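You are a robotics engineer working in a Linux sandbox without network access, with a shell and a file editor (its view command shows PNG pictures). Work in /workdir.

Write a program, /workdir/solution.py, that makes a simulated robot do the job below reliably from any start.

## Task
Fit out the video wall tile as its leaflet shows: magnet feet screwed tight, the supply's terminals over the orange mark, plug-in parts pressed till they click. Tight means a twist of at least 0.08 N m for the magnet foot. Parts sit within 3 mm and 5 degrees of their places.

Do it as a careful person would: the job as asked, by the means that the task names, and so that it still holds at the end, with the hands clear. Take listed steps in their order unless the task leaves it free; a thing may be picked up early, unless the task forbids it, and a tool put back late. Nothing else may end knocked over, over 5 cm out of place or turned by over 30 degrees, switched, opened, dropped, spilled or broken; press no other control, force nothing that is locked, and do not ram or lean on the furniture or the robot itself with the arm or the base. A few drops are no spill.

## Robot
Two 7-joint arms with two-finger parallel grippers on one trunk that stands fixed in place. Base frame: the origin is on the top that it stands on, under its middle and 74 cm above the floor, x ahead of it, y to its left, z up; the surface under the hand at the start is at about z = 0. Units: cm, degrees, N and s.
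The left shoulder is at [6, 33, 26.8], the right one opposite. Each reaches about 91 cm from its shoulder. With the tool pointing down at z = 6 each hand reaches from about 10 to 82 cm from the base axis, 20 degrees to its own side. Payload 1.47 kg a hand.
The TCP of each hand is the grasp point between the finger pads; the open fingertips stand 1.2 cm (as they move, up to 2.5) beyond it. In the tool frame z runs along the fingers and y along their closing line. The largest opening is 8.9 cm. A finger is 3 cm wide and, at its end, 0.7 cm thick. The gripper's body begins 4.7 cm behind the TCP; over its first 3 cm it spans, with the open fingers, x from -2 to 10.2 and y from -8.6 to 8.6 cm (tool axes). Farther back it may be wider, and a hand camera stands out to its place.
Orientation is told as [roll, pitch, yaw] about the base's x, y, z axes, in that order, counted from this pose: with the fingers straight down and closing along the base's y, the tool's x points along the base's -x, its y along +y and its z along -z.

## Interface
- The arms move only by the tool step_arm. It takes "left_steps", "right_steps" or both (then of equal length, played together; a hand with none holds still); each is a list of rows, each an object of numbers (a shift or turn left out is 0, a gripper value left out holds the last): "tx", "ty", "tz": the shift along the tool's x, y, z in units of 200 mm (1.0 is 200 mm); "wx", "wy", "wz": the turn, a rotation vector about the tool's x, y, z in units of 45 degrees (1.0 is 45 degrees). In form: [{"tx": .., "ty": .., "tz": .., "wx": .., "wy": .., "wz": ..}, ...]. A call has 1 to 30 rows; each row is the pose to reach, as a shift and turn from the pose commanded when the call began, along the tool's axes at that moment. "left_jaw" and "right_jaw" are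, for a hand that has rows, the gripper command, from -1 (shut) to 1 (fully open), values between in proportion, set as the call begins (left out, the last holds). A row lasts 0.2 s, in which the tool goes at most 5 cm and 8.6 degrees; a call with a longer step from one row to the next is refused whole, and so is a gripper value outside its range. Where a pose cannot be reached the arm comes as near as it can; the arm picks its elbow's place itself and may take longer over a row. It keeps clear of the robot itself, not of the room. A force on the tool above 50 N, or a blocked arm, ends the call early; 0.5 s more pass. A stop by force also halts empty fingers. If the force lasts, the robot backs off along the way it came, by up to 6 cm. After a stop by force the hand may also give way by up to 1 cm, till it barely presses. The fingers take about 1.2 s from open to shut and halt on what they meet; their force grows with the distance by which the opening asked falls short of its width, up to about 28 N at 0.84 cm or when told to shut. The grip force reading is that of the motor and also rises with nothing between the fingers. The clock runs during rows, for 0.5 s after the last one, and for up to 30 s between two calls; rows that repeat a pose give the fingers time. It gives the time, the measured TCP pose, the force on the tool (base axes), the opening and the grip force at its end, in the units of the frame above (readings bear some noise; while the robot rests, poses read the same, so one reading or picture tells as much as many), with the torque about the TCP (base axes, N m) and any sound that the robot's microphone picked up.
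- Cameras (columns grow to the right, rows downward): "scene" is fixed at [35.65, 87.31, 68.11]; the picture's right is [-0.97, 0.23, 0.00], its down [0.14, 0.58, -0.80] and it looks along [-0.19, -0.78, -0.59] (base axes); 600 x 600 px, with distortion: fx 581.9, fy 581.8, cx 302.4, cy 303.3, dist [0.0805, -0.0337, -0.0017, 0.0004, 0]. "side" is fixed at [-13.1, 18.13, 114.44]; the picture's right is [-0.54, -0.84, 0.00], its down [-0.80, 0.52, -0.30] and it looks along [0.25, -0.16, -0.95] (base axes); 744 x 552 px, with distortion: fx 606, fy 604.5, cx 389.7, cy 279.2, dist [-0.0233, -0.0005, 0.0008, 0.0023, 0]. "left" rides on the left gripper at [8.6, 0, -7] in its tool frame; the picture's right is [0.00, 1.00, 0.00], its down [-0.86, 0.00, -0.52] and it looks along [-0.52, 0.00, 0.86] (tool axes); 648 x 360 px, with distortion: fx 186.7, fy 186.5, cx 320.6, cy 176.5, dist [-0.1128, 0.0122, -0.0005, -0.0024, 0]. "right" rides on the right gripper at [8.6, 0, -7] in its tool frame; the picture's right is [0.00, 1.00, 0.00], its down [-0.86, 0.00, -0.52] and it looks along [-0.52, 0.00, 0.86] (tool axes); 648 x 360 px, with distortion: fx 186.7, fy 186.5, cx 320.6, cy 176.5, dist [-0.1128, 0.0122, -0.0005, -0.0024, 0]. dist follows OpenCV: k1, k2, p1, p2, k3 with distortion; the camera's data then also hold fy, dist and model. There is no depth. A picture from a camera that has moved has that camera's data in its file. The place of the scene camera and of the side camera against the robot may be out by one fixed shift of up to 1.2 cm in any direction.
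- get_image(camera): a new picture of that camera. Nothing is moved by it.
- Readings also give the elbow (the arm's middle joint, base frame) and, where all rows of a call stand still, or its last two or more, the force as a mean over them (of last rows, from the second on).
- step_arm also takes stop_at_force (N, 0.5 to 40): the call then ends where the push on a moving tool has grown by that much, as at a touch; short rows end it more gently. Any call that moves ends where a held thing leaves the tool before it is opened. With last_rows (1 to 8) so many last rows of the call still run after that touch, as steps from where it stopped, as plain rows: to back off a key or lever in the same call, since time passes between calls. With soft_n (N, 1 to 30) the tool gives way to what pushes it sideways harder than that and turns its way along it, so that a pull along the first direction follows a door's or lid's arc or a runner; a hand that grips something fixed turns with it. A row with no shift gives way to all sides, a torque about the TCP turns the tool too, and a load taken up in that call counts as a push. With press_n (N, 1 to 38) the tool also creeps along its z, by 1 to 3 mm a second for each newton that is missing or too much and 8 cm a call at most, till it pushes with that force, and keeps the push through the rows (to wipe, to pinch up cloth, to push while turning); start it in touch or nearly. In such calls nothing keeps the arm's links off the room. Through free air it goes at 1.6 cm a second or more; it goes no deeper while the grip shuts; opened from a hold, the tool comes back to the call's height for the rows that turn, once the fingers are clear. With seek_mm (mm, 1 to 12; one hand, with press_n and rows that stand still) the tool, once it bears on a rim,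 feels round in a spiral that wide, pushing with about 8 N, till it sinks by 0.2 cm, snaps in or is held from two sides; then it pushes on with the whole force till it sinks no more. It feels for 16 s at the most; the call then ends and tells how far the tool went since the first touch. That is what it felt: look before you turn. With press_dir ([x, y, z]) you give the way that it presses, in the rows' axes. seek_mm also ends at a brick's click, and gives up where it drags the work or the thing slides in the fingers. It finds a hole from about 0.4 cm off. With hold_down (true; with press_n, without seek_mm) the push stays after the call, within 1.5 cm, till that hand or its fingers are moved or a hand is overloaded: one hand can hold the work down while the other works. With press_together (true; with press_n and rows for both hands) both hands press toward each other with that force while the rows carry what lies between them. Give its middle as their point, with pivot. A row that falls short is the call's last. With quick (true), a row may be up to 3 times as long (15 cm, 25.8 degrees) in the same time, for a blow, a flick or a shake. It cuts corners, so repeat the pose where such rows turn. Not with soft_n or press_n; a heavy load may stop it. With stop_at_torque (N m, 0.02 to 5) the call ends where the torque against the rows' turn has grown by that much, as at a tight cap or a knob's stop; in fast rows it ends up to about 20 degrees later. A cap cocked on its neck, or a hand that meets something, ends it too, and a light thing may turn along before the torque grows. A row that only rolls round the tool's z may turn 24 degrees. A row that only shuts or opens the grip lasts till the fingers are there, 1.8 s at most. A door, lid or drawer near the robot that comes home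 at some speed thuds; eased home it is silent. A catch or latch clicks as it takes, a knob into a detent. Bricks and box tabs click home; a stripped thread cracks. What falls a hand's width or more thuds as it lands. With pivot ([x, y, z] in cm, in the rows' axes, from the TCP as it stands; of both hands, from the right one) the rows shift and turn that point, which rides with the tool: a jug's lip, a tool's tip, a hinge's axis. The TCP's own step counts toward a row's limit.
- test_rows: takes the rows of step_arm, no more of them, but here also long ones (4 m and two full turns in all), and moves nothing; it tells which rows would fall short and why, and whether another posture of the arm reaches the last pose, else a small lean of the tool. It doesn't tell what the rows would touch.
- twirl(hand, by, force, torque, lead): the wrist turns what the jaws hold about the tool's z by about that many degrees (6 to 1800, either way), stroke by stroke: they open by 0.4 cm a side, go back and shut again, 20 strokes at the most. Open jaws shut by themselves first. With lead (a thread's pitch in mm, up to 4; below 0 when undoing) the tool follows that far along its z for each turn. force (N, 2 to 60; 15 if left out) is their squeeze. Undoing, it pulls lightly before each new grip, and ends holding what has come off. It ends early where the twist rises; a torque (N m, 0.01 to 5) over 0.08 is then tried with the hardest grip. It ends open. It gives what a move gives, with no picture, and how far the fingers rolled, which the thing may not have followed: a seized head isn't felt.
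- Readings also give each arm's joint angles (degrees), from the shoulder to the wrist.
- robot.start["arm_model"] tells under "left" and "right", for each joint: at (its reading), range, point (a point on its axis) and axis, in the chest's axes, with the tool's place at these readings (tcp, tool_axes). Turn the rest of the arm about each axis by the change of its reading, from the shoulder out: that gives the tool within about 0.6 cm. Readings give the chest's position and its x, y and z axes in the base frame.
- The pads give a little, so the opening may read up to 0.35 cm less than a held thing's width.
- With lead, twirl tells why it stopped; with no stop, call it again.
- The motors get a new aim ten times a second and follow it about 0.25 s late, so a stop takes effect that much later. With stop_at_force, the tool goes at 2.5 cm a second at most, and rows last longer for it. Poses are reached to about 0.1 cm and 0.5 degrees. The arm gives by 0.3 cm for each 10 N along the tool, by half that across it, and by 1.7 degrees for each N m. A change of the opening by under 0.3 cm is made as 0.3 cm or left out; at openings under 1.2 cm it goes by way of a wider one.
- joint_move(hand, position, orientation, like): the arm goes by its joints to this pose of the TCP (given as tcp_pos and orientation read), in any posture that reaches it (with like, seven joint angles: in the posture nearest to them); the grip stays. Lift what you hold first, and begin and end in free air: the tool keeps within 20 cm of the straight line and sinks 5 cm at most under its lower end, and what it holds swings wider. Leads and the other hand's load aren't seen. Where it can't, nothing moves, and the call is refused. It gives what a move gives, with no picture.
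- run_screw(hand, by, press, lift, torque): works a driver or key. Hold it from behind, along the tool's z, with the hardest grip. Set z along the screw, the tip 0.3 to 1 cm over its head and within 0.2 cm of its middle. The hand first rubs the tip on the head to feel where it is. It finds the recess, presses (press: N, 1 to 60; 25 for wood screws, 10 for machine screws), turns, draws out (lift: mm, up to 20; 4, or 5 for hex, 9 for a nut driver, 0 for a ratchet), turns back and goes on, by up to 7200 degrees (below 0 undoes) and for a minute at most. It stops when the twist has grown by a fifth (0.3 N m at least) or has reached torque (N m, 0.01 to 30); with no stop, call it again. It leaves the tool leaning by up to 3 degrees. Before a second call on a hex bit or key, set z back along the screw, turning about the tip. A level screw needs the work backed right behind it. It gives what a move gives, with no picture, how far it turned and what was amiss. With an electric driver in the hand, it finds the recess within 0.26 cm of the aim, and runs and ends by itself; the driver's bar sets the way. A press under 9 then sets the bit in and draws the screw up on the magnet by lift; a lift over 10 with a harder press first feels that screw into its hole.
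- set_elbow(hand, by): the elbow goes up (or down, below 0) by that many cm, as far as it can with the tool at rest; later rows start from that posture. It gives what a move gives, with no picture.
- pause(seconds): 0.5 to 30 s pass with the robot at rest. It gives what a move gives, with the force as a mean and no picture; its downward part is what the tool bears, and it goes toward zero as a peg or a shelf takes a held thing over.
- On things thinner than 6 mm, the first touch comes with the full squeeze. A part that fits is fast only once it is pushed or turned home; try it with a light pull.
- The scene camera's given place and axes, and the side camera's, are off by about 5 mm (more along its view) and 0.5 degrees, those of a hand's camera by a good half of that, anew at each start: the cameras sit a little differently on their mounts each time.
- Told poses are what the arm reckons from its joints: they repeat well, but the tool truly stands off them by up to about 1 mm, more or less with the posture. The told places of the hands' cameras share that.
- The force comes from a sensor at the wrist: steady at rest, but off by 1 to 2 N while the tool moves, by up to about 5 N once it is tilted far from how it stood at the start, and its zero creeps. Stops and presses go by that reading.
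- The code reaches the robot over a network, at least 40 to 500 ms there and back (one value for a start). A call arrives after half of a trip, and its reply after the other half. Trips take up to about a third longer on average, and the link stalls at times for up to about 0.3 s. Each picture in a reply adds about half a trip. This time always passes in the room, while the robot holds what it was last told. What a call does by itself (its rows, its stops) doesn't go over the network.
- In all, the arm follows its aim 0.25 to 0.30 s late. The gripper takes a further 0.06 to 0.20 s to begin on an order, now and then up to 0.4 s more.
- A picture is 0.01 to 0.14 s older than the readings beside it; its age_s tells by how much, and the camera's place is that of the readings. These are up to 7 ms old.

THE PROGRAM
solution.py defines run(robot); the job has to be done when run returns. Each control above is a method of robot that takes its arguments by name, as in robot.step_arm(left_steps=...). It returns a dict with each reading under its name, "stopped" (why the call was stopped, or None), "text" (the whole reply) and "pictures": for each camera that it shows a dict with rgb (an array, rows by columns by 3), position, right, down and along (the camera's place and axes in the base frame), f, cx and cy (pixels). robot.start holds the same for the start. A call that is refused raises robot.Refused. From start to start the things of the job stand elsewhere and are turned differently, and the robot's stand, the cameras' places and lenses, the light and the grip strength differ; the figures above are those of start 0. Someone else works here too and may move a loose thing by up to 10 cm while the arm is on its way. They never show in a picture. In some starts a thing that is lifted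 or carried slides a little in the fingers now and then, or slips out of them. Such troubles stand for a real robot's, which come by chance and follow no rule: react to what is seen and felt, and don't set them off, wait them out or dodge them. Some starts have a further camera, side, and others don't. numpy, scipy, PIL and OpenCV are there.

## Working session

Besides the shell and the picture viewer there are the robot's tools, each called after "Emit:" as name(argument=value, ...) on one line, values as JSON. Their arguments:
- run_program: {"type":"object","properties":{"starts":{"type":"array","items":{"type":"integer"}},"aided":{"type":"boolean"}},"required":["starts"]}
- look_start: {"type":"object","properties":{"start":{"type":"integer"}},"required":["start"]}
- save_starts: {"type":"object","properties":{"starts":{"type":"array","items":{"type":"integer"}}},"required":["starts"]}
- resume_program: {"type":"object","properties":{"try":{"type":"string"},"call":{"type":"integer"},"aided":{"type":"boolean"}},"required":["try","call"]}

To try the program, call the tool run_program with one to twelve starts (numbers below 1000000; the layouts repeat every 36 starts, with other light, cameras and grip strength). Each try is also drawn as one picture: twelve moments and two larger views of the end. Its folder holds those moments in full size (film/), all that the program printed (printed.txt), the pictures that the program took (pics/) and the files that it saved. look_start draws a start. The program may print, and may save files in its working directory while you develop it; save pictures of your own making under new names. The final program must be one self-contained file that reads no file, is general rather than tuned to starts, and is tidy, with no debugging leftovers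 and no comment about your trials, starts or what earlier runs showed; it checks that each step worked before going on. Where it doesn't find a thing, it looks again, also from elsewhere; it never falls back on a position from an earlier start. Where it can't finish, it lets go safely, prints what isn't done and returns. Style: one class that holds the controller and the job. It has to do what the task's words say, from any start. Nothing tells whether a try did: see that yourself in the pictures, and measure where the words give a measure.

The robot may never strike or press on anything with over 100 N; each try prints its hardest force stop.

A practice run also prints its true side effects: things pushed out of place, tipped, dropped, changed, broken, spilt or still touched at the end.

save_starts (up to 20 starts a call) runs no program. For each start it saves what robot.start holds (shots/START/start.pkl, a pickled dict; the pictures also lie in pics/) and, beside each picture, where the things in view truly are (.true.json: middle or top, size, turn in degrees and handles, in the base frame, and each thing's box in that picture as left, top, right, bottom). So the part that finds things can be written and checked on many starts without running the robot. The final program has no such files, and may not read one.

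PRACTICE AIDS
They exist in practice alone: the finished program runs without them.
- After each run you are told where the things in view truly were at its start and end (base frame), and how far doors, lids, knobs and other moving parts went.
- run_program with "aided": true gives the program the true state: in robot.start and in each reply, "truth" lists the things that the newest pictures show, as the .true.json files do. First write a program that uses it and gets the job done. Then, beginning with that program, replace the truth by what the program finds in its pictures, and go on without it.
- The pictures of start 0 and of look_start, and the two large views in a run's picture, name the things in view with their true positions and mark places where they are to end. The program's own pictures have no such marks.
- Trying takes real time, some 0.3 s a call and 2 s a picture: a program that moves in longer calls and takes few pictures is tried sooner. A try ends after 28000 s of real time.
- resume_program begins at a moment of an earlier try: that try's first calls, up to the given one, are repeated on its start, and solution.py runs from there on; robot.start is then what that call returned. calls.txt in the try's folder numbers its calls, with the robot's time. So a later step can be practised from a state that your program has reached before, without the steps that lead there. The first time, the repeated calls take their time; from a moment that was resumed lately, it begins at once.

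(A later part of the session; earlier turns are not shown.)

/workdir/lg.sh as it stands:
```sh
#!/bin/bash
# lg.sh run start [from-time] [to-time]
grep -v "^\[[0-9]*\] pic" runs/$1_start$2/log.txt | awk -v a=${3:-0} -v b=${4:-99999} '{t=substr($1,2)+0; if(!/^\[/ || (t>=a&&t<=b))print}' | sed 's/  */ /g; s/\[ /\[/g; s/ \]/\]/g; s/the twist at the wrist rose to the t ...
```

View /workdir/v/a.png

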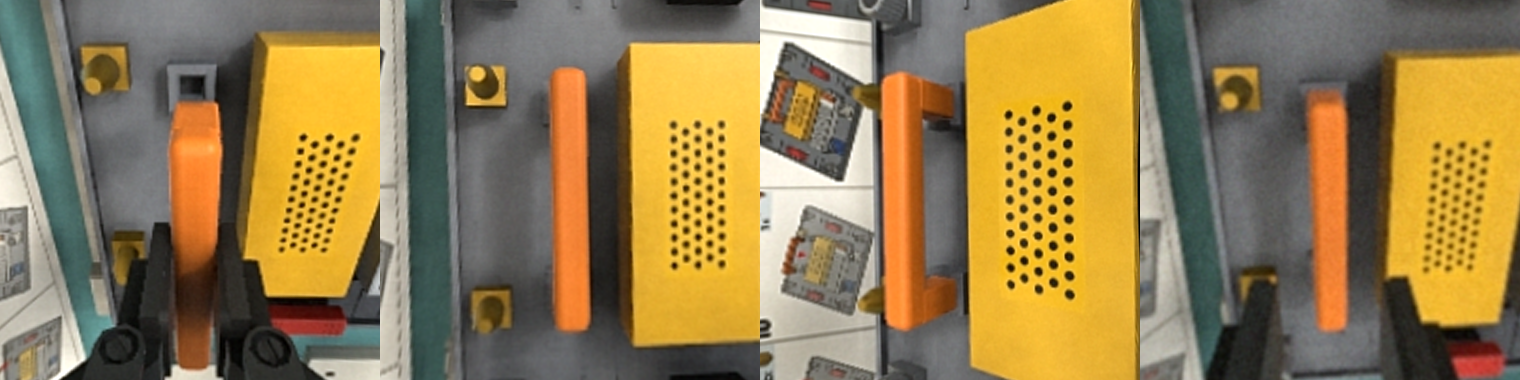

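```bash
cd /workdir && for s in 37 44 45 48 57 63; do ./lg.sh 025 $s | awk -v s=$s '/\] -- /{k=$3$4} /TRUE/{t=$0} /in hand/{n=split(t,a," "); m=split($0,b," "); r=b[m-2]; tl=a[n-1]; if(r>2.5||r<-2.5||tl>1.5) printf "%s %s %s est %s fit %s/%s true %s | ",s,$1,substr(k,1,9),r,b[m-1],b[m],tl}'; echo; done | cut -c1-900; ./lg.sh 025 45 940 1145 | cut -c1-120 | head -40
```

```text
37 [171] foot est 0.64 fit 0.46/0.46 true 2 | 37 [389] foot est -0.5 fit 0.58/0.6 true 2 | 37 [1166] hubcover est -6.31 fit 0.49/0.41 true 0 | 37 [1332] powerinle est 3.57 fit 0.59/0.7 true 0 | 37 [1477] sidelock est 3.8 fit 0.6/0.73 true 1 | 37 [1630] sidelock est 1.14 fit 0.79/0.83 true 3 | 37 [1925] locatingp est -5.02 fit 0.47/0.66 true 1 | 37 [2007] locatingp est -4.73 fit 0.5/0.61 true 1 | 37 [2458] carryingh est -9.28 fit 0.46/0.61 true 1 | 37 [2564] carryingh est 3.91 fit 0.62/0.55 true 0 | 
44 [780] foot est -5.63 fit 0.6/0.63 true 1 | 44 [875] foot est 4.32 fit 0.57/0.64 true 3 | 44 [1357] powerinle est 2.51 fit 0.6/0.69 true 1 | 44 [1672] sidelock est -6.18 fit 0.66/0.74 true 2 | 44 [1818] locatingp est -5.64 fit 0.34/0.66 true 2 | 44 [1882] locatingp est -4.43 fit 0.58/0.69 true 1 | 44 [2023] locatingp est -5.32 fit 0.29/0.48 true 1 | 44 [2083] locatingp est -5.74 fit 0.51/0.66 true 2 | 
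45 [180] foot est 0.34 fit 0.68/0.68 true 3 | 45 [689] foot est 1.44 fit 0.72/0.74 true 2 | 45 [970] foot est -6.27 fit 0.49/0.64 true 2 | 
48 [445] foot est 3.19 fit 0.38/0.48 true 1 | 48 [1582] hubcover est -4.63 fit 0.65/0.59 true 0 | 
57 [146] foot est -2.89 fit 0.48/0.53 true 2 | 57 [401] foot est 2.72 fit 0.77/0.73 true 1 | 
63 [121] foot est -4.52 fit 0.54/0.73 true 0 | 63 [1653] sidelock est 1.26 fit 0.69/0.69 true 5 | 63 [2086] sidelock est 4.09 fit 0.54/0.74 true 3 | 63 [2297] locatingp est -4.14 fit 0.4/0.53 true 3 | 
[940] TRUE left [0.01 0.05 -0.04] tilt 60 60.0
[943] TRUE left [0. 0.06 -0.03] tilt 60 60.0
[943] meet [0.19 1.67] 0.89 [0. 0.15 -0.11] 3.73 [47.09 8.63 10.48]
[970] TRUE right [0.05 -0.02 0.07] tilt 2 0.28
[970] in hand [-0.07 0.01] -6.27 0.49 0.64
[970] foot: it has turned in the fingers
[997] -- foot
[1006] measured 1 [40.26 8.63 0.98] [0.81 0.77 0.74] 90.0
[1012] measured 1 [40.26 8.63 0.98] [0.55 0.53 0.5] 90.0
[1012] foot: it is not where it was thought to be
[1012] -- foot
[1028] measured 1 [15.7 -52.6 1.04] [0.72 0.72 0.71] 90.0
[1033] measured 1 [15.54 -52.42 1.32] [0.76 0.71 0.69] 90.0
[1033] foot: it is not where it was thought to be
[1033] -- foot
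[1039] measured 1 [11.23 -34.18 0.98] [1.22 1.08 1.08] 90.0
[1039] measured 1 [11.23 -34.18 0.98] [1.22 1.08 1.08] 90.0
[1039] foot: the fingers had no room to take it
[1039] -- foot
[1039] foot: no camera gets a view of it
[1039] -- foot
[1054] measured 0 [38.07 17.74 1.15] [0.87 0.84 0.77] 0.0
[1062] measured 0 [38.12 17.57 1.15] [0.83 0.77 0.76] 0.0
[1062] foot: it is not where it was thought to be
[1062] -- foot
[1069] measured 1 [5.95 -26.99 0.98] [0.83 0.77 0.74] 90.0
[1069] measured 1 [5.95 -26.99 0.98] [0.83 0.77 0.74] 90.0
[1069] foot: it is not where it was thought to be
[1069] -- foot
[1086] measured 1 [18.66 -47.37 0.93] [1.09 1.08 1.08] 90.0
[1091] measured 1 [18.65 -47.35 0.91] [1. 0.98 0.86] 90.0
[1104] measured 0 [18.02 -56.85 0.85] [1.53 1.23 1.12] 0.0
[1112] take right move 3.48 4.98 [0.04 0.03] 0.7 0.55
[1138] > step_arm r tcp [46.56 8.09 5.43] F [0.6 1.5 0.] mean None M [-0.2 0.1 0.01] w 3.61 | {'heard': 'thud'}
[1144] foot: the fingers had no room to take it
[1144] -- foot
```

```bash
cd /workdir && wc -l src/*.py dev.py job.py build.py && cat build.py && cat job.py && cat dev.py
```

```text
  127 src/a_head.py
  296 src/b_vision.py
  171 src/c_things.py
   26 src/e_class.py
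  301 src/f_motion.py
   85 src/g_look.py
  142 src/h_find.py
  113 src/i_plan.py
   95 src/j_hand.py
  150 src/k_fit.py
  115 src/l_job.py
   66 dev.py
    7 job.py
    6 build.py
 1700 total
import sys,glob
src=''.join(open(f).read() for f in sorted(glob.glob('/workdir/src/*.py')))
open('/workdir/core.py','w').write(src)
if len(sys.argv)>1: src+='\n'+open('/workdir/dev.py').read()+'\n'+open(sys.argv[1]).read()
open('/workdir/solution.py','w').write(src)
compile(src,'solution.py','exec')
def run(robot):
    s=Dev(robot)
    try: s.run()
    except Exception:
        import traceback; s.log(traceback.format_exc()); print('EXC')
    finally:
        s.dump(); print('fitted',len(s.fitted),'t',s.state['time'])
import pickle,io,time as _time
REG=[o for k in PARTS+HOLDERS for o in [k,k.body,*k.rests,*k.fallen,*[r.body for r in k.rests+k.fallen],*k.seats,*k.grasps]]
IDS={id(o):i+1 for i,o in enumerate(REG)}
np.set_printoptions(precision=2,suppress=True,linewidth=170)
class Dev(TileFitter):
    def __init__(s,robot):
        s.pics=[]; s.np=0; super().__init__(robot)
    def snap(s,cam,tag=''):
        r=s.robot.get_image(camera=cam); p=r['pictures'][cam]
        s.dump_pics(); s.np+=1; s.pics.append(dict(p,tag=tag,cam=cam,truth=r.get('truth'),rd={k:v for k,v in s.state.items() if k not in('pictures','truth')}))
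        return p
    tag=''
    def log(s,*w):
        with open('log.txt','a') as f: print(f"[{s.state['time']:.0f}]",*w,file=f)
    def note(s,*w):
        s.log(*[np.round(x,2) if isinstance(x,(float,np.floating,tuple)) else x for x in w])
    def take_picture(s,h):
        import sys
        f=sys._getframe(2); tag=f.f_code.co_name
        if tag=='look_at': tag=f.f_back.f_code.co_name
        s.call('pause',seconds=.5); p=s.snap(h,tag)
        s.pics[-1].update(mount=s.cameras[h].mount,gain=s.cameras[h].gain,tile=s.tile,leaflet=s.leaflet,held={a:(b.kind.name,b.in_hand) for a,b in s.held.items() if b},fitted=[(t.kind.name,t.place) for t in s.fitted],holders=[(t.kind.name,t.place) for t in s.holders])
        s.log('pic',s.np-1,tag,h[0])
        for a,b in s.held.items():
            T=[t for t in s.pics[-1]['truth'] or [] if b and t['name']==b.kind.name]
            if T:
                E=s.tool(a)@b.in_hand; c=carry(E,b.body.middle); t=min(T,key=lambda t:np.linalg.norm(t['centre']-c))
                s.note('TRUE',a,(t['centre']-c)@s.tool(a)[:3,:3],'tilt',t['tilt'],np.degrees(np.arccos(min(1,E[2,2]))))
        return p['rgb']
    verbose=False
    def call(s,name,**a):
        try: r=super().call(name,**a)
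        except Setback:
            s.log('  LOST in',name,[s.tool(h)[:3,3] for h in HANDS],s.state['stopped'],s.state.get('heard')); raise
        extra={k:v for k,v in r.items() if not k.startswith(('left_','right_','chest','stop')) and 'joints allow' not in k and 'head pan' not in k and k not in('time','text','pictures','truth')}
        if r['stopped'] and 'as was asked' not in r['stopped'] and name!='twirl' or s.verbose or set(extra)-{'fingers rolled','strokes'} and extra.get('heard')!='snap':
            h=a.get('hand') or ('left' if 'left_steps' in a else 'right')
            s.log('  >',name,h[0],*[f'{k}={v}' for k,v in a.items() if not k.endswith('steps') and k not in('hand','like','position','orientation')],'tcp',s.tool(h)[:3,3],'F',s.force(h),'mean',r.get(h+'_mean force'),'M',np.array(r[h+'_moment']),'w',s.width(h),'|',(r['stopped'] or '').split('; the commanded')[0].replace('the force on the tool ',''),extra or '')
        return r
    states=[]
    def keep(s,tag):
        f=io.BytesIO(); P=pickle.Pickler(f); P.persistent_id=lambda o:IDS.get(id(o))
        for t in s.loose+s.fitted+s.holders+[b for b in s.held.values() if b]: t.view=None
        P.dump({k:getattr(s,k) for k in('tile','leaflet','holders','loose','fitted','held','upset','failed','setbacks')}|{'cameras':{h:Record(**{**vars(c),'frames':[c.frames[0][:1,:1]]*8 if c.frames else [],'table':[]}) for h,c in s.cameras.items()}})
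        s.states.append((s.state['time'],tag,f.getvalue()))
    def restore(s,run):
        L=pickle.load(open(f'/workdir/runs/{run}/states.pkl','rb')); t,tag,b=min(L,key=lambda e:abs(e[0]-s.state['time']))
        U=pickle.Unpickler(io.BytesIO(b)); U.persistent_load=lambda i:REG[i-1]; C=s.cameras; vars(s).update(U.load()); [setattr(s.cameras[h],'optics',C[h].optics) for h in HANDS]; s.log('restored',t,tag)
    def advance(s,made):
        s.keep('advance'); s.log('--',made.name); return super().advance(made)
    def install(s,h,seat):
        s.held[h].seat=seat; s.keep('install'); return super().install(h,seat)
    def dump(s):
        pickle.dump(s.states,open('states.pkl','wb')); s.dump_pics()
    def dump_pics(s):
        with open('pics.pkl','ab') as f:
            for p in s.pics: pickle.dump(dict(p,rgb=cv2.imencode('.png',p['rgb'])[1]),f)
        s.pics=[]
    def goto(s,h,T,margin=0):
        q,ok=s.postures(h,T)
        c=s.clearance(h,q,s.obstacles())[0]
        if not ok[0] or c<margin: raise RuntimeError(('skip',h,T[:3,3],ok,c,q))
        r=s.travel(h,q[0],T)
        if not r: raise RuntimeError(('travel failed',h,T[:3,3]))
        return r
def down(x,y,z,yaw=0,pitch=0): return pose((x,y,z),rot('z',yaw)@rot('y',pitch)@DOWN)
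```

```bash
cd /workdir && cat src/a_head.py src/c_things.py src/e_class.py
```

```text
"""Fits out the video wall tile in the order of its leaflet.

Units are cm, degrees and N. Poses are 4 x 4 matrices in the robot's base frame.
"""
import itertools
from types import SimpleNamespace as Record

import cv2
import numpy as np
from scipy import ndimage
from scipy.sparse import csgraph
from scipy.spatial.transform import Rotation

HANDS = ("right", "left")
OTHER = {"left": "right", "right": "left"}
OPEN = 8.88
DOWN = np.diag([-1.0, 1.0, -1.0])
# How much wider than a part the jaws open, as far as there is room.
PLAY = (1.5, 0.9, 0.36)

# Capsules of the right arm at zero joint angles, from its shoulder: link, two ends, radius.
LINKS = (
    (0, (0, 0, -26.5), (0, 0, -12), 6.1), (1, (0, 0, -8), (0, 0, 0), 4.8), (1, (0, 3, 0), (0, 5, 0), 4.8),
    (2, (0, 9, 0), (0, 9, 9), 4.6), (2, (0, 5, 11), (0, 0, 11), 4.6), (2, (0, 0, 15), (0, 0, 19), 4.6),
    (3, (2, 0, 23), (5.2, 0, 29.3), 4.5), (4, (5.2, -5, 29.3), (5.2, -9, 29.3), 4.5),
    (4, (2.5, -9, 33), (-2.5, -8, 39), 4.2), (4, (-2.5, -3, 39), (-2.5, 0, 40), 4.2),
    (5, (-2.5, 0, 44), (-2.5, 0, 49), 4.1), (5, (-2.5, -3, 53), (-2.5, -6.5, 59), 2.8),
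    (5, (-2.5, -5, 63.5), (-2.5, 1.5, 63.5), 4.0), (6, (-6, 1, 63.5), (-10.1, 0, 63), 4.0),
    (6, (-10.1, 0, 66.5), (-10.1, 0, 70.5), 4.0))
# Spheres of the gripper's body and camera in the tool frame.
HAND_BODY = np.array(
    [(0, y, -7.2, 2.7) for y in (-2.8, 0, 2.8)] + [(0, y, z, 3.7) for y in (-1.8, 1.8) for z in (-11, -14)]
    + [(-4, 0, -10.8, 2.5), (9.2, 0, -8.2, 2.1), (6.6, 0, -10.8, 1.2), (0, 4.6, -17, 1.6), (0, -4.6, -17, 1.6)])
# Spheres of the trunk, and of the plugs at the feet of the arms.
TRUNK = np.array([(0, 0, 2, 5.2), (0, 0, 6, 4.6), (5.2, 1.2, 9.5, 3), (5.2, -1.2, 9.5, 3), (-6, 0, 9, 4.2)]
                 + [(-0.19 * z + 2, 0, z, 2.8) for z in range(12, 92, 4)] + [(-2, y, 2, 3.6) for y in (-34, 32)])


def rot(axis, degrees):
    """Rotation matrix about 'x', 'y', 'z' or a vector."""
    vector = np.eye(3)["xyz".index(axis)] if isinstance(axis, str) else unit(axis)
    return Rotation.from_rotvec(vector * np.radians(degrees)).as_matrix()


def unit(vector):
    vector = np.asarray(vector, float)
    return vector / np.maximum(np.linalg.norm(vector, axis=-1, keepdims=True), 1e-12)


def pose(place=(0, 0, 0), turn=None):
    matrix = np.eye(4)
    matrix[:3, 3] = place
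    if turn is not None:
        matrix[:3, :3] = turn
    return matrix


def flat(x, y, z, yaw):
    return pose((x, y, z), rot("z", yaw))


def axes(x, z):
    """Rotation matrix with the given x and z axes."""
    return np.column_stack([unit(x), np.cross(unit(z), unit(x)), unit(z)])


def inv(matrix):
    return pose(-matrix[:3, 3] @ matrix[:3, :3], matrix[:3, :3].T)


def carry(matrix, points):
    return np.asarray(points, float) @ matrix[:3, :3].T + matrix[:3, 3]


def twist(step):
    """Pose from a shift and a rotation vector in radians."""
    return pose(step[:3], Rotation.from_rotvec(step[3:]).as_matrix())


def gap(first, second):
    """Distance and angle between two poses."""
    cosine = (np.trace(first[:3, :3].T @ second[:3, :3]) - 1) / 2
    return np.linalg.norm(first[:3, 3] - second[:3, 3]), np.degrees(np.arccos(np.clip(cosine, -1, 1)))


def heading(vector):
    return np.degrees(np.arctan2(vector[1], vector[0]))


def tip_depth(width):
    """How far the fingertips stand beyond the TCP at an opening."""
    return 2.54 - 0.0235 * (width - 1.5) ** 2


def finger_spheres(width):
    tip, inner = tip_depth(width), width / 2
    one = [(x, inner + 0.35, tip - 0.3, 0.36) for x in np.linspace(-1.2, 1.2, 6)]
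    one += [(x, inner + 0.62, tip - z, 0.68) for x in (-0.95, 0, 0.95) for z in (1.35, 2.3, 3.3)]
    one += [(x, inner + 0.8, tip - 4.7, 0.95) for x in (-0.6, 0.6)]
    one += [(0, inner + 2.4, tip - 5.8, 1.2), (0, min(inner + 4.2, 7.6), tip - 7.4, 1.2)]
    return np.vstack([one, np.array(one) * (1, -1, 1, 1)])


def block(frame, low, high):
    """An obstacle: the box between two corners of a frame."""
    low, high = np.array(low, float), np.array(high, float)
    return inv(frame @ pose((low + high) / 2)), np.abs(high - low) / 2


def box_distances(points, blocks):
    """Signed distance of each point to the nearest block."""
    flat_points = points.reshape(-1, 3)
    nearest = np.full(len(flat_points), 99.0)
    for to_box, half in blocks:
        beyond = np.abs(carry(to_box, flat_points)) - half
        inside = np.minimum(np.maximum(np.maximum(beyond[:, 0], beyond[:, 1]), beyond[:, 2]), 0)
        np.maximum(beyond, 0, out=beyond)
        np.minimum(nearest, np.sqrt(np.einsum("ij,ij->i", beyond, beyond)) + inside, out=nearest)
    return nearest.reshape(points.shape[:-1])


def sphere_gaps(centres, radii, others, other_radii):
    """Smallest gap between two sets of spheres, for each of n postures."""
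    square = ((centres ** 2).sum(-1)[..., None] + (others ** 2).sum(-1)[..., None, :]
              - 2 * centres @ np.swapaxes(others, -1, -2))
    return (np.sqrt(np.maximum(square, 0)) - radii[:, None] - other_radii).min(axis=(-1, -2))



# ---------------------------------------------------------------------- the things of the job

def resting(body, turn=np.eye(3), period=360):
    """A way to rest on level ground, and how that looks from above. The look repeats after period degrees."""
    corners = body.corners @ turn.T
    low, high = corners.min(0), corners.max(0)
    bulk = turn @ np.mean(max(body.boxes, key=lambda box: np.prod(box[1] - box[0])), axis=0)
    place = pose((*-bulk[:2], -low[2]), turn)
    length = np.linalg.norm((high - low)[:2])
    scale = int(np.clip(round(18 / length), 2, 4))
    return Record(body=body, pose=place, period=period, scale=scale, height=0.8 * (high - low)[2], kind=None,
                  picture=top_view(body, place, scale, 0.6), yaws=np.arange(0, period or 1, 10 if length > 9 else 15 if length > 4 else 30))


def grasps(use, width, tips, along=(0, 0, -1), closing=(0, 1, 0)):
    """Tool poses in a part's frame, with the camera to either side.

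    The fingertips stand at one of the points tips, and the fingers point along a direction. use says what the
    grasp is good for: to fit the part, to give it to the other hand, or only to move it.
    """
    turn = axes(np.cross(closing, along), along)
    return [Record(use=use, width=width, cost=0.5 * (rank > 0),
                   pose=pose(tip, turn @ rot("z", flip)) @ pose((0, 0, -tip_depth(width))))
            for rank, tip in enumerate(np.reshape(tips, (-1, 3))) for flip in (0, 180)]


def awkward(grasp):
    """Other forms of a grasp for tight places: with an end of the fingertips, and leaning about that end."""
    to_tips = pose((0, 0, tip_depth(grasp.width)))
    return [Record(use="move", width=grasp.width, cost=grasp.cost + 0.5, pose=grasp.pose @ to_tips @ pose((-0.45 * side, 0, 0))
                   @ pose(turn=rot("y", side * lean)) @ pose((1.5 * side, 0, 0)) @ inv(to_tips))
            for side in (-1, 1) for lean in (0, 12, 23, 34, 45)]


def kind(name, rests, seats=(), holds=(), rim=0.8, joint="plugged", fallen=()):
    """A kind of thing. The first rest is the one in which it is fitted; fallen ones are looked for after a fall.

    Seats are in the tile's frame and lie rim below the top of their sockets.
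    """
    body, period = rests[0].body, rests[0].period
    low, high = body.corners.min(0), body.corners.max(0)
    half = (high - low) / 2
    radius = max(half[2], 0.9)
    spread = [np.linspace(-1, 1, int(np.ceil(side / radius))) * max(side - 0.7 * radius, 0) for side in half[:2]]
    made = Record(name=name, rests=rests, fallen=list(fallen), body=body, rim=rim, joint=joint,
                  seats=[flat(*seat) for seat in seats],
                  grasps=list(holds) + [other for grasp in holds if grasp.use == "move" for other in awkward(grasp)],
                  turns=np.array([flat(0, 0, 0, yaw) for yaw in range(0, 360, period or 15)]),
                  balls=np.array([(x, y, half[2], 1.2 * radius) for x, y in itertools.product(*spread)]))
    for rest in rests + made.fallen:
        rest.kind = made
    return made


# Where a hand waits before it closes in on a part: on the table, and in the other hand.
HOVER = pose((0, 0, -6))
STAND_OFF = (pose((-4, 0, -6)), pose((0.5, 0, -2.5)))
# Spots round the tile, in its frame, from which the whole table is seen.
SPOTS = ((-25, -36), (-2, -36), (21, -36), (-25, -12), (-25, 12), (-25, 36), (-2, 36), (21, 36))
MOUNT = pose((8.6, 0, -7), axes((0, 1, 0), (-0.5175, 0, 0.8557)))
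OPEN_PADS = shape(slab("black", 1.45, 0.375, -2.95, 1.06, both(0, 4.845)),
                  slab(None, 1.55, 0.4, -3.2, 0.5, both(0, 5.5)), slab(None, 1.7, 3.2, -7, -2.5, both(0, 7.7)))

# The tile's frame lies on the table under its middle; x runs from the power sockets to the pins' sockets.
TILE = shape(
    slab("grey", 12.2, 12.2, 0, 2.4),
    slab("grey", 1, 1, 2.4, 3.4, mirrored(10.1, 10.1)), drum("black", 0.21, 3.4, 3.41, mirrored(10.1, 10.1)),
    slab("yellow", 0.92, 0.92, 2.4, 3.4, both(10.6, 5.2)), drum("black", 0.32, 3.4, 3.41, both(10.6, 5.2)),
    slab("grey", 1, 1, 2.4, 3.4, both(7, 4.4)), slab("black", 0.51, 0.51, 3.4, 3.41, both(6.97, 4.39)),
    slab("white", 2.12, 5.24, 2.98, 2.99, (1.4, 0)), slab("black", 1.61, 0.2, 2.99, 3, both(1.4, 4)),
    slab("grey", 1.8, 0.9, 2.4, 3.4, both(0, 10.15)), slab("black", 1.25, 0.51, 3.4, 3.41, both(0, 10.15)),
    slab("grey", 2.45, 0.2, 2.4, 3.6, both(1.4, 5.8)), slab("grey", 2.6, 0.15, 2.4, 3.4, both(-5.2, 7.25)),
    slab("grey", 0.15, 1.85, 2.4, 3.4, both(-2.8, 5.35) + both(-7.6, 5.35)),
    slab("orange", 1.93, 0.63, 2.4, 2.43, (-5.2, -6.1)), slab("blue", 1.52, 1.52, 2.4, 3.4, (-10.2, 4.6)),
    slab("white", 1.52, 1.52, 3.39, 3.4, (-10.2, -4.6)), drum("dark", 0.91, 3.4, 3.41, (-10.2, -4.6)),
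    slab(None, 0.2, 12.5, 0, 3, mirrored(12.3, 0)), slab(None, 12.5, 0.2, 0, 3, mirrored(0, 12.3)),
    slab(None, 13.3, 13.3, 0, 0.8), spacing=0.4)
TILE_REST = resting(TILE)
FIXTURE = shape(slab("silver", 13.3, 13.3, 0, 0.8), slab("grey", 0.2, 12.5, 0, 3, mirrored(12.3, 0)),
                slab("grey", 12.5, 0.2, 0, 3, mirrored(0, 12.3)), slab("silver", 0.45, 1.95, 0, 2.8, mirrored(13, 10.5)),
                slab("silver", 1.95, 0.45, 0, 2.8, mirrored(10.5, 13)), spacing=9)
# The leaflet leans away from the tile; its frame lies in the middle of its lower edge, with z up along its face.
LEAFLET = shape(slab("white", 0.15, 21, 0, 30.5, (0.15, 0)), spacing=1.0)
LEAFLET_STAND = shape(slab("silver", 9.6, 21, 0, 0.2, (9.7, 0)), spacing=9)
LEAFLET_LEAN = pose((0, 0, 0.1), rot("y", 30))
HOLDERS = (
    kind("magnet holder", [resting(shape(
        slab("white", 4.87, 8.08, 0, 1.3), drum("dark", 0.3, 1.3, 1.31, mirrored(2.7, 5.57) + mirrored(2.7, 0))), period=180)]),
    kind("lock holder", [resting(shape(
        slab("white", 5.85, 6.85, 0, 1.3), slab("grey", 1.25, 0.5, 1.3, 1.31, both(-2.58, 3.28)),
        slab("grey", 0.5, 0.5, 1.3, 1.31, both(3.56, 4.4))))]))

# A part's frame lies under its middle as it is fitted, with x along its length.
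SIDE, OVER = rot("x", 90), rot("x", 180)
X, Y, Z = np.eye(3)
FOOT = shape(drum("dark", 0.2, 0, 0.7), drum("steel", 0.98, 0.7, 2.28), drum("silver", 0.98, 2.28, 2.29),
             drum("dark", 0.68, 2.29, 2.3))
LYING_FOOT = shape(drum("dark", 0.2, 0, 0.7), drum("silver", 0.98, 0.7, 2.29), drum("black", 0.68, 2.29, 2.3))
BOARD = shape(slab("green", 5.4, 2.3, 0.6, 0.8), slab("dark", 3.3, 1.74, 0.8, 1.3),
              slab("black", 2.44, 0.17, 1.3, 1.31, both(0, 1.19)), slab("silver", 0.7, 1.74, 0.8, 1.7, mirrored(4.55, 0)),
              slab("gold", 0.15, 1.5, 0, 0.6, mirrored(4, 0)))
CARD = shape(slab("blue", 3.4, 1.8, 0.52, 0.7), slab("silver", 1.55, 1.5, 0.7, 1.53),
             slab("dark", 0.53, 0.66, 0.7, 0.8, mirrored(2.48, 0)), slab("gold", 2.3, 0.12, 0, 0.52, both(0, 1.19)))
COVER = shape(slab("yellow", 6.45, 2.9, 0, 3))
SUPPLY = shape(slab("steel", 7.02, 2.22, 0, 2.39), slab("white", 7.02, 2.22, 2.39, 2.4),
               slab("orange", 0.66, 1.98, 2.4, 2.9, (6.14, 0)))
INLET, OUTLET = (shape(drum(colour, 0.85, 0, 0.8), drum(colour, 1.3, 0.8, 2.78), drum("dark", 0.9, 2.78, 2.79),
                       drum(colour, 0.5, 2.79, 2.8)) for colour in ("blue", "white"))
LOCK = shape(slab("red", 2.65, 0.8, 0.8, 2.08), slab("silver", 1.22, 0.48, 0, 0.8))
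PIN = shape(drum("gold", 0.27, 0, 0.8), drum("gold", 0.62, 0.8, 2.1), drum("gold", 0.62, 2.1, 2.9, taper=0.42))
HANDLE = shape(slab("orange", 5.05, 0.7, 2.85, 4.17), slab("orange", 0.62, 0.68, 0.8, 2.85, mirrored(4.43, 0)),
               slab("silver", 0.48, 0.48, 0, 0.8, mirrored(4.4, 0)))


def along_length(height, offset):
    return [(x, 0, height) for x in dict.fromkeys((0, offset, -offset))]


def from_above(width, height, slide=0.0, end=0.0):
    """The grasps of an upright part: in its middle or a little to either side, and to move it, at its ends too."""
    return grasps("fit", width, along_length(height, slide)) + grasps("move", width, along_length(height, end))


def from_below(width, height, x=0.0, closing=Y):
    """The grasps of a part that lies upside down; they leave its top to the other hand."""
    return grasps("give", width, along_length(height, x)[-2:], Z, closing)


def plug(name, body, y):
    return kind(name, [resting(body, period=0)], [(-10.2, y, 2.6, 0)],
                from_above(2.6, 1.2) + from_below(1.7, 0.65) + grasps("give", 1.7, (0, -0.8, -0.85), -Y, X)
                + grasps("move", 2.6, (0, -0.9, 1.8), -Y, X), fallen=[resting(body, SIDE), resting(body, OVER, 0)])


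# The parts in the leaflet's order.
PARTS = (
    kind("magnet foot", [resting(FOOT, period=0), resting(LYING_FOOT, SIDE)],
         [(*place, 2.7, 0) for place in mirrored(10.1, 10.1)],
         from_above(1.96, 1.1) + from_below(0.4, 0.58) + grasps("give", 1.96, (0, -0.7, -0.35), -Y, X)
         + grasps("move", 1.96, (0, -0.7, 1.5), -Y, X) + grasps("move", 2.3, (0, -0.7, 1.15), -Y, Z)
         + grasps("move", 1.96, (0, 0, 1.9), Z), 0.7, "screwed", [resting(LYING_FOOT, OVER, 0)]),
    kind("hub board", [resting(BOARD, period=180)], [(1.4, 0, 2.47, 90)],
         from_above(4.6, 0.25, 1.5, 3.8) + grasps("move", 3.48, along_length(0.95, 4.55)[1:]) + from_below(4.6, 1.3, 3.6), 0.52, fallen=[resting(BOARD, OVER, 180)]),
    kind("receiving card", [resting(CARD, period=180)], [(1.4, 0, 3.25, 90)],
         from_above(3.0, 0.82) + grasps("move", 6.8, (0, 0, 0.2), -Z, X) + from_below(6.8, 1.2, closing=X)
         + grasps("move", 3.6, (0, 0, 1.2), Z), 0.53, fallen=[resting(CARD, OVER, 180)]),
    kind("hub cover", [resting(COVER, period=180)], [(1.4, 0, 2.4, 90)],
         from_above(5.8, 1.3, 1.5, 3.8) + from_below(5.8, 1.7, 3.8)
         + grasps("give", 3.0, [(x, 0, 1.5) for x in (-5.2, 5.2)], -Y, Z), 1.2, "laid",
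         [resting(COVER, OVER, 180), resting(COVER, SIDE, 180)]),
    kind("power supply", [resting(SUPPLY)], [(-5.2, 0, 2.4, -90)],
         from_above(4.4, 1.2, 1.2, 3.5) + from_below(4.4, 1.7, 3.5)
         + [grasp for side in (-Y, Y) for grasp in grasps("give", 2.4, [(x, 0, 1.2) for x in (-3.5, 3.5)], side, Z)],
         1.0, "laid", [resting(SUPPLY, turn) for turn in (OVER, SIDE, SIDE.T)]),
    plug("power inlet", INLET, 4.6),
    plug("power outlet", OUTLET, -4.6),
    kind("side lock", [resting(LOCK, period=180), resting(LOCK, SIDE)], [(0, side * 10.15, 2.6, 0) for side in (-1, 1)],
         from_above(1.6, 1.0) + from_below(5.3, 1.7, closing=X)
         + grasps("give", 5.3, [(0, -0.55, 0.5), (0, -0.55, 1.4)], -Y, X) + grasps("move", 5.3, (0, -0.55, 1.4), -Y, X)
         + grasps("move", 2.08, (0, -0.55, 1.04), -Y, Z) + grasps("move", 1.6, (0, 0, 1.7), Z),
         fallen=[resting(LOCK, OVER, 180)]),
    kind("locating pin", [resting(PIN, period=0), resting(PIN, SIDE)], [(10.6, side * 5.2, 2.6, 0) for side in (-1, 1)],
         from_above(1.24, 1.0) + grasps("give", 0.54, (0, -0.42, -0.87), -Y, X)
         + grasps("move", 1.24, (0, -0.42, 1.45), -Y, X) + grasps("move", 2.9, (0, -0.42, 1.45), -Y, Z)),
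    kind("carrying handle", [resting(HANDLE, period=180), resting(HANDLE, SIDE)], [(6.97, 0, 2.6, 90)],
         from_above(1.4, 2.7) + from_below(1.36, 2.4, 4.43)
         + grasps("give", 1.24, [(x, -0.48, 1.1) for x in (-4.43, 4.43)], -Y, X)
         + grasps("move", 1.32, [(x, -0.48, 3.51) for x in (0, -2, 2)], -Y, Z)
         + grasps("move", 1.24, [(x, -0.48, 1.1) for x in (-4.43, 4.43)], -Y, X), fallen=[resting(HANDLE, OVER, 180)]))


class Setback(Exception):
    """A step did not work."""


class TileFitter:
    """Finds the tile and its parts with the hand cameras and fits them one after the other."""

    def __init__(self, robot):
        self.robot = robot
        self.state = robot.start
        self.random = np.random.default_rng(0)
        self.arms = {hand: self.read_arm(hand) for hand in HANDS}
        self.homes = {hand: self.home_postures(hand) for hand in HANDS}
        self.cameras = {hand: self.read_camera(hand) for hand in HANDS}
        self.held = dict.fromkeys(HANDS)
        self.failed = {hand: [] for hand in HANDS}
        self.tile = self.leaflet = None
        self.holders, self.loose, self.fitted = [], [], []
        self.upset, self.setbacks = [], 0
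        self.sounds, self.unloaded = "", np.zeros(3)

    def log(self, *words):
        print(f"[{self.state['time']:.0f} s]", *words)
```

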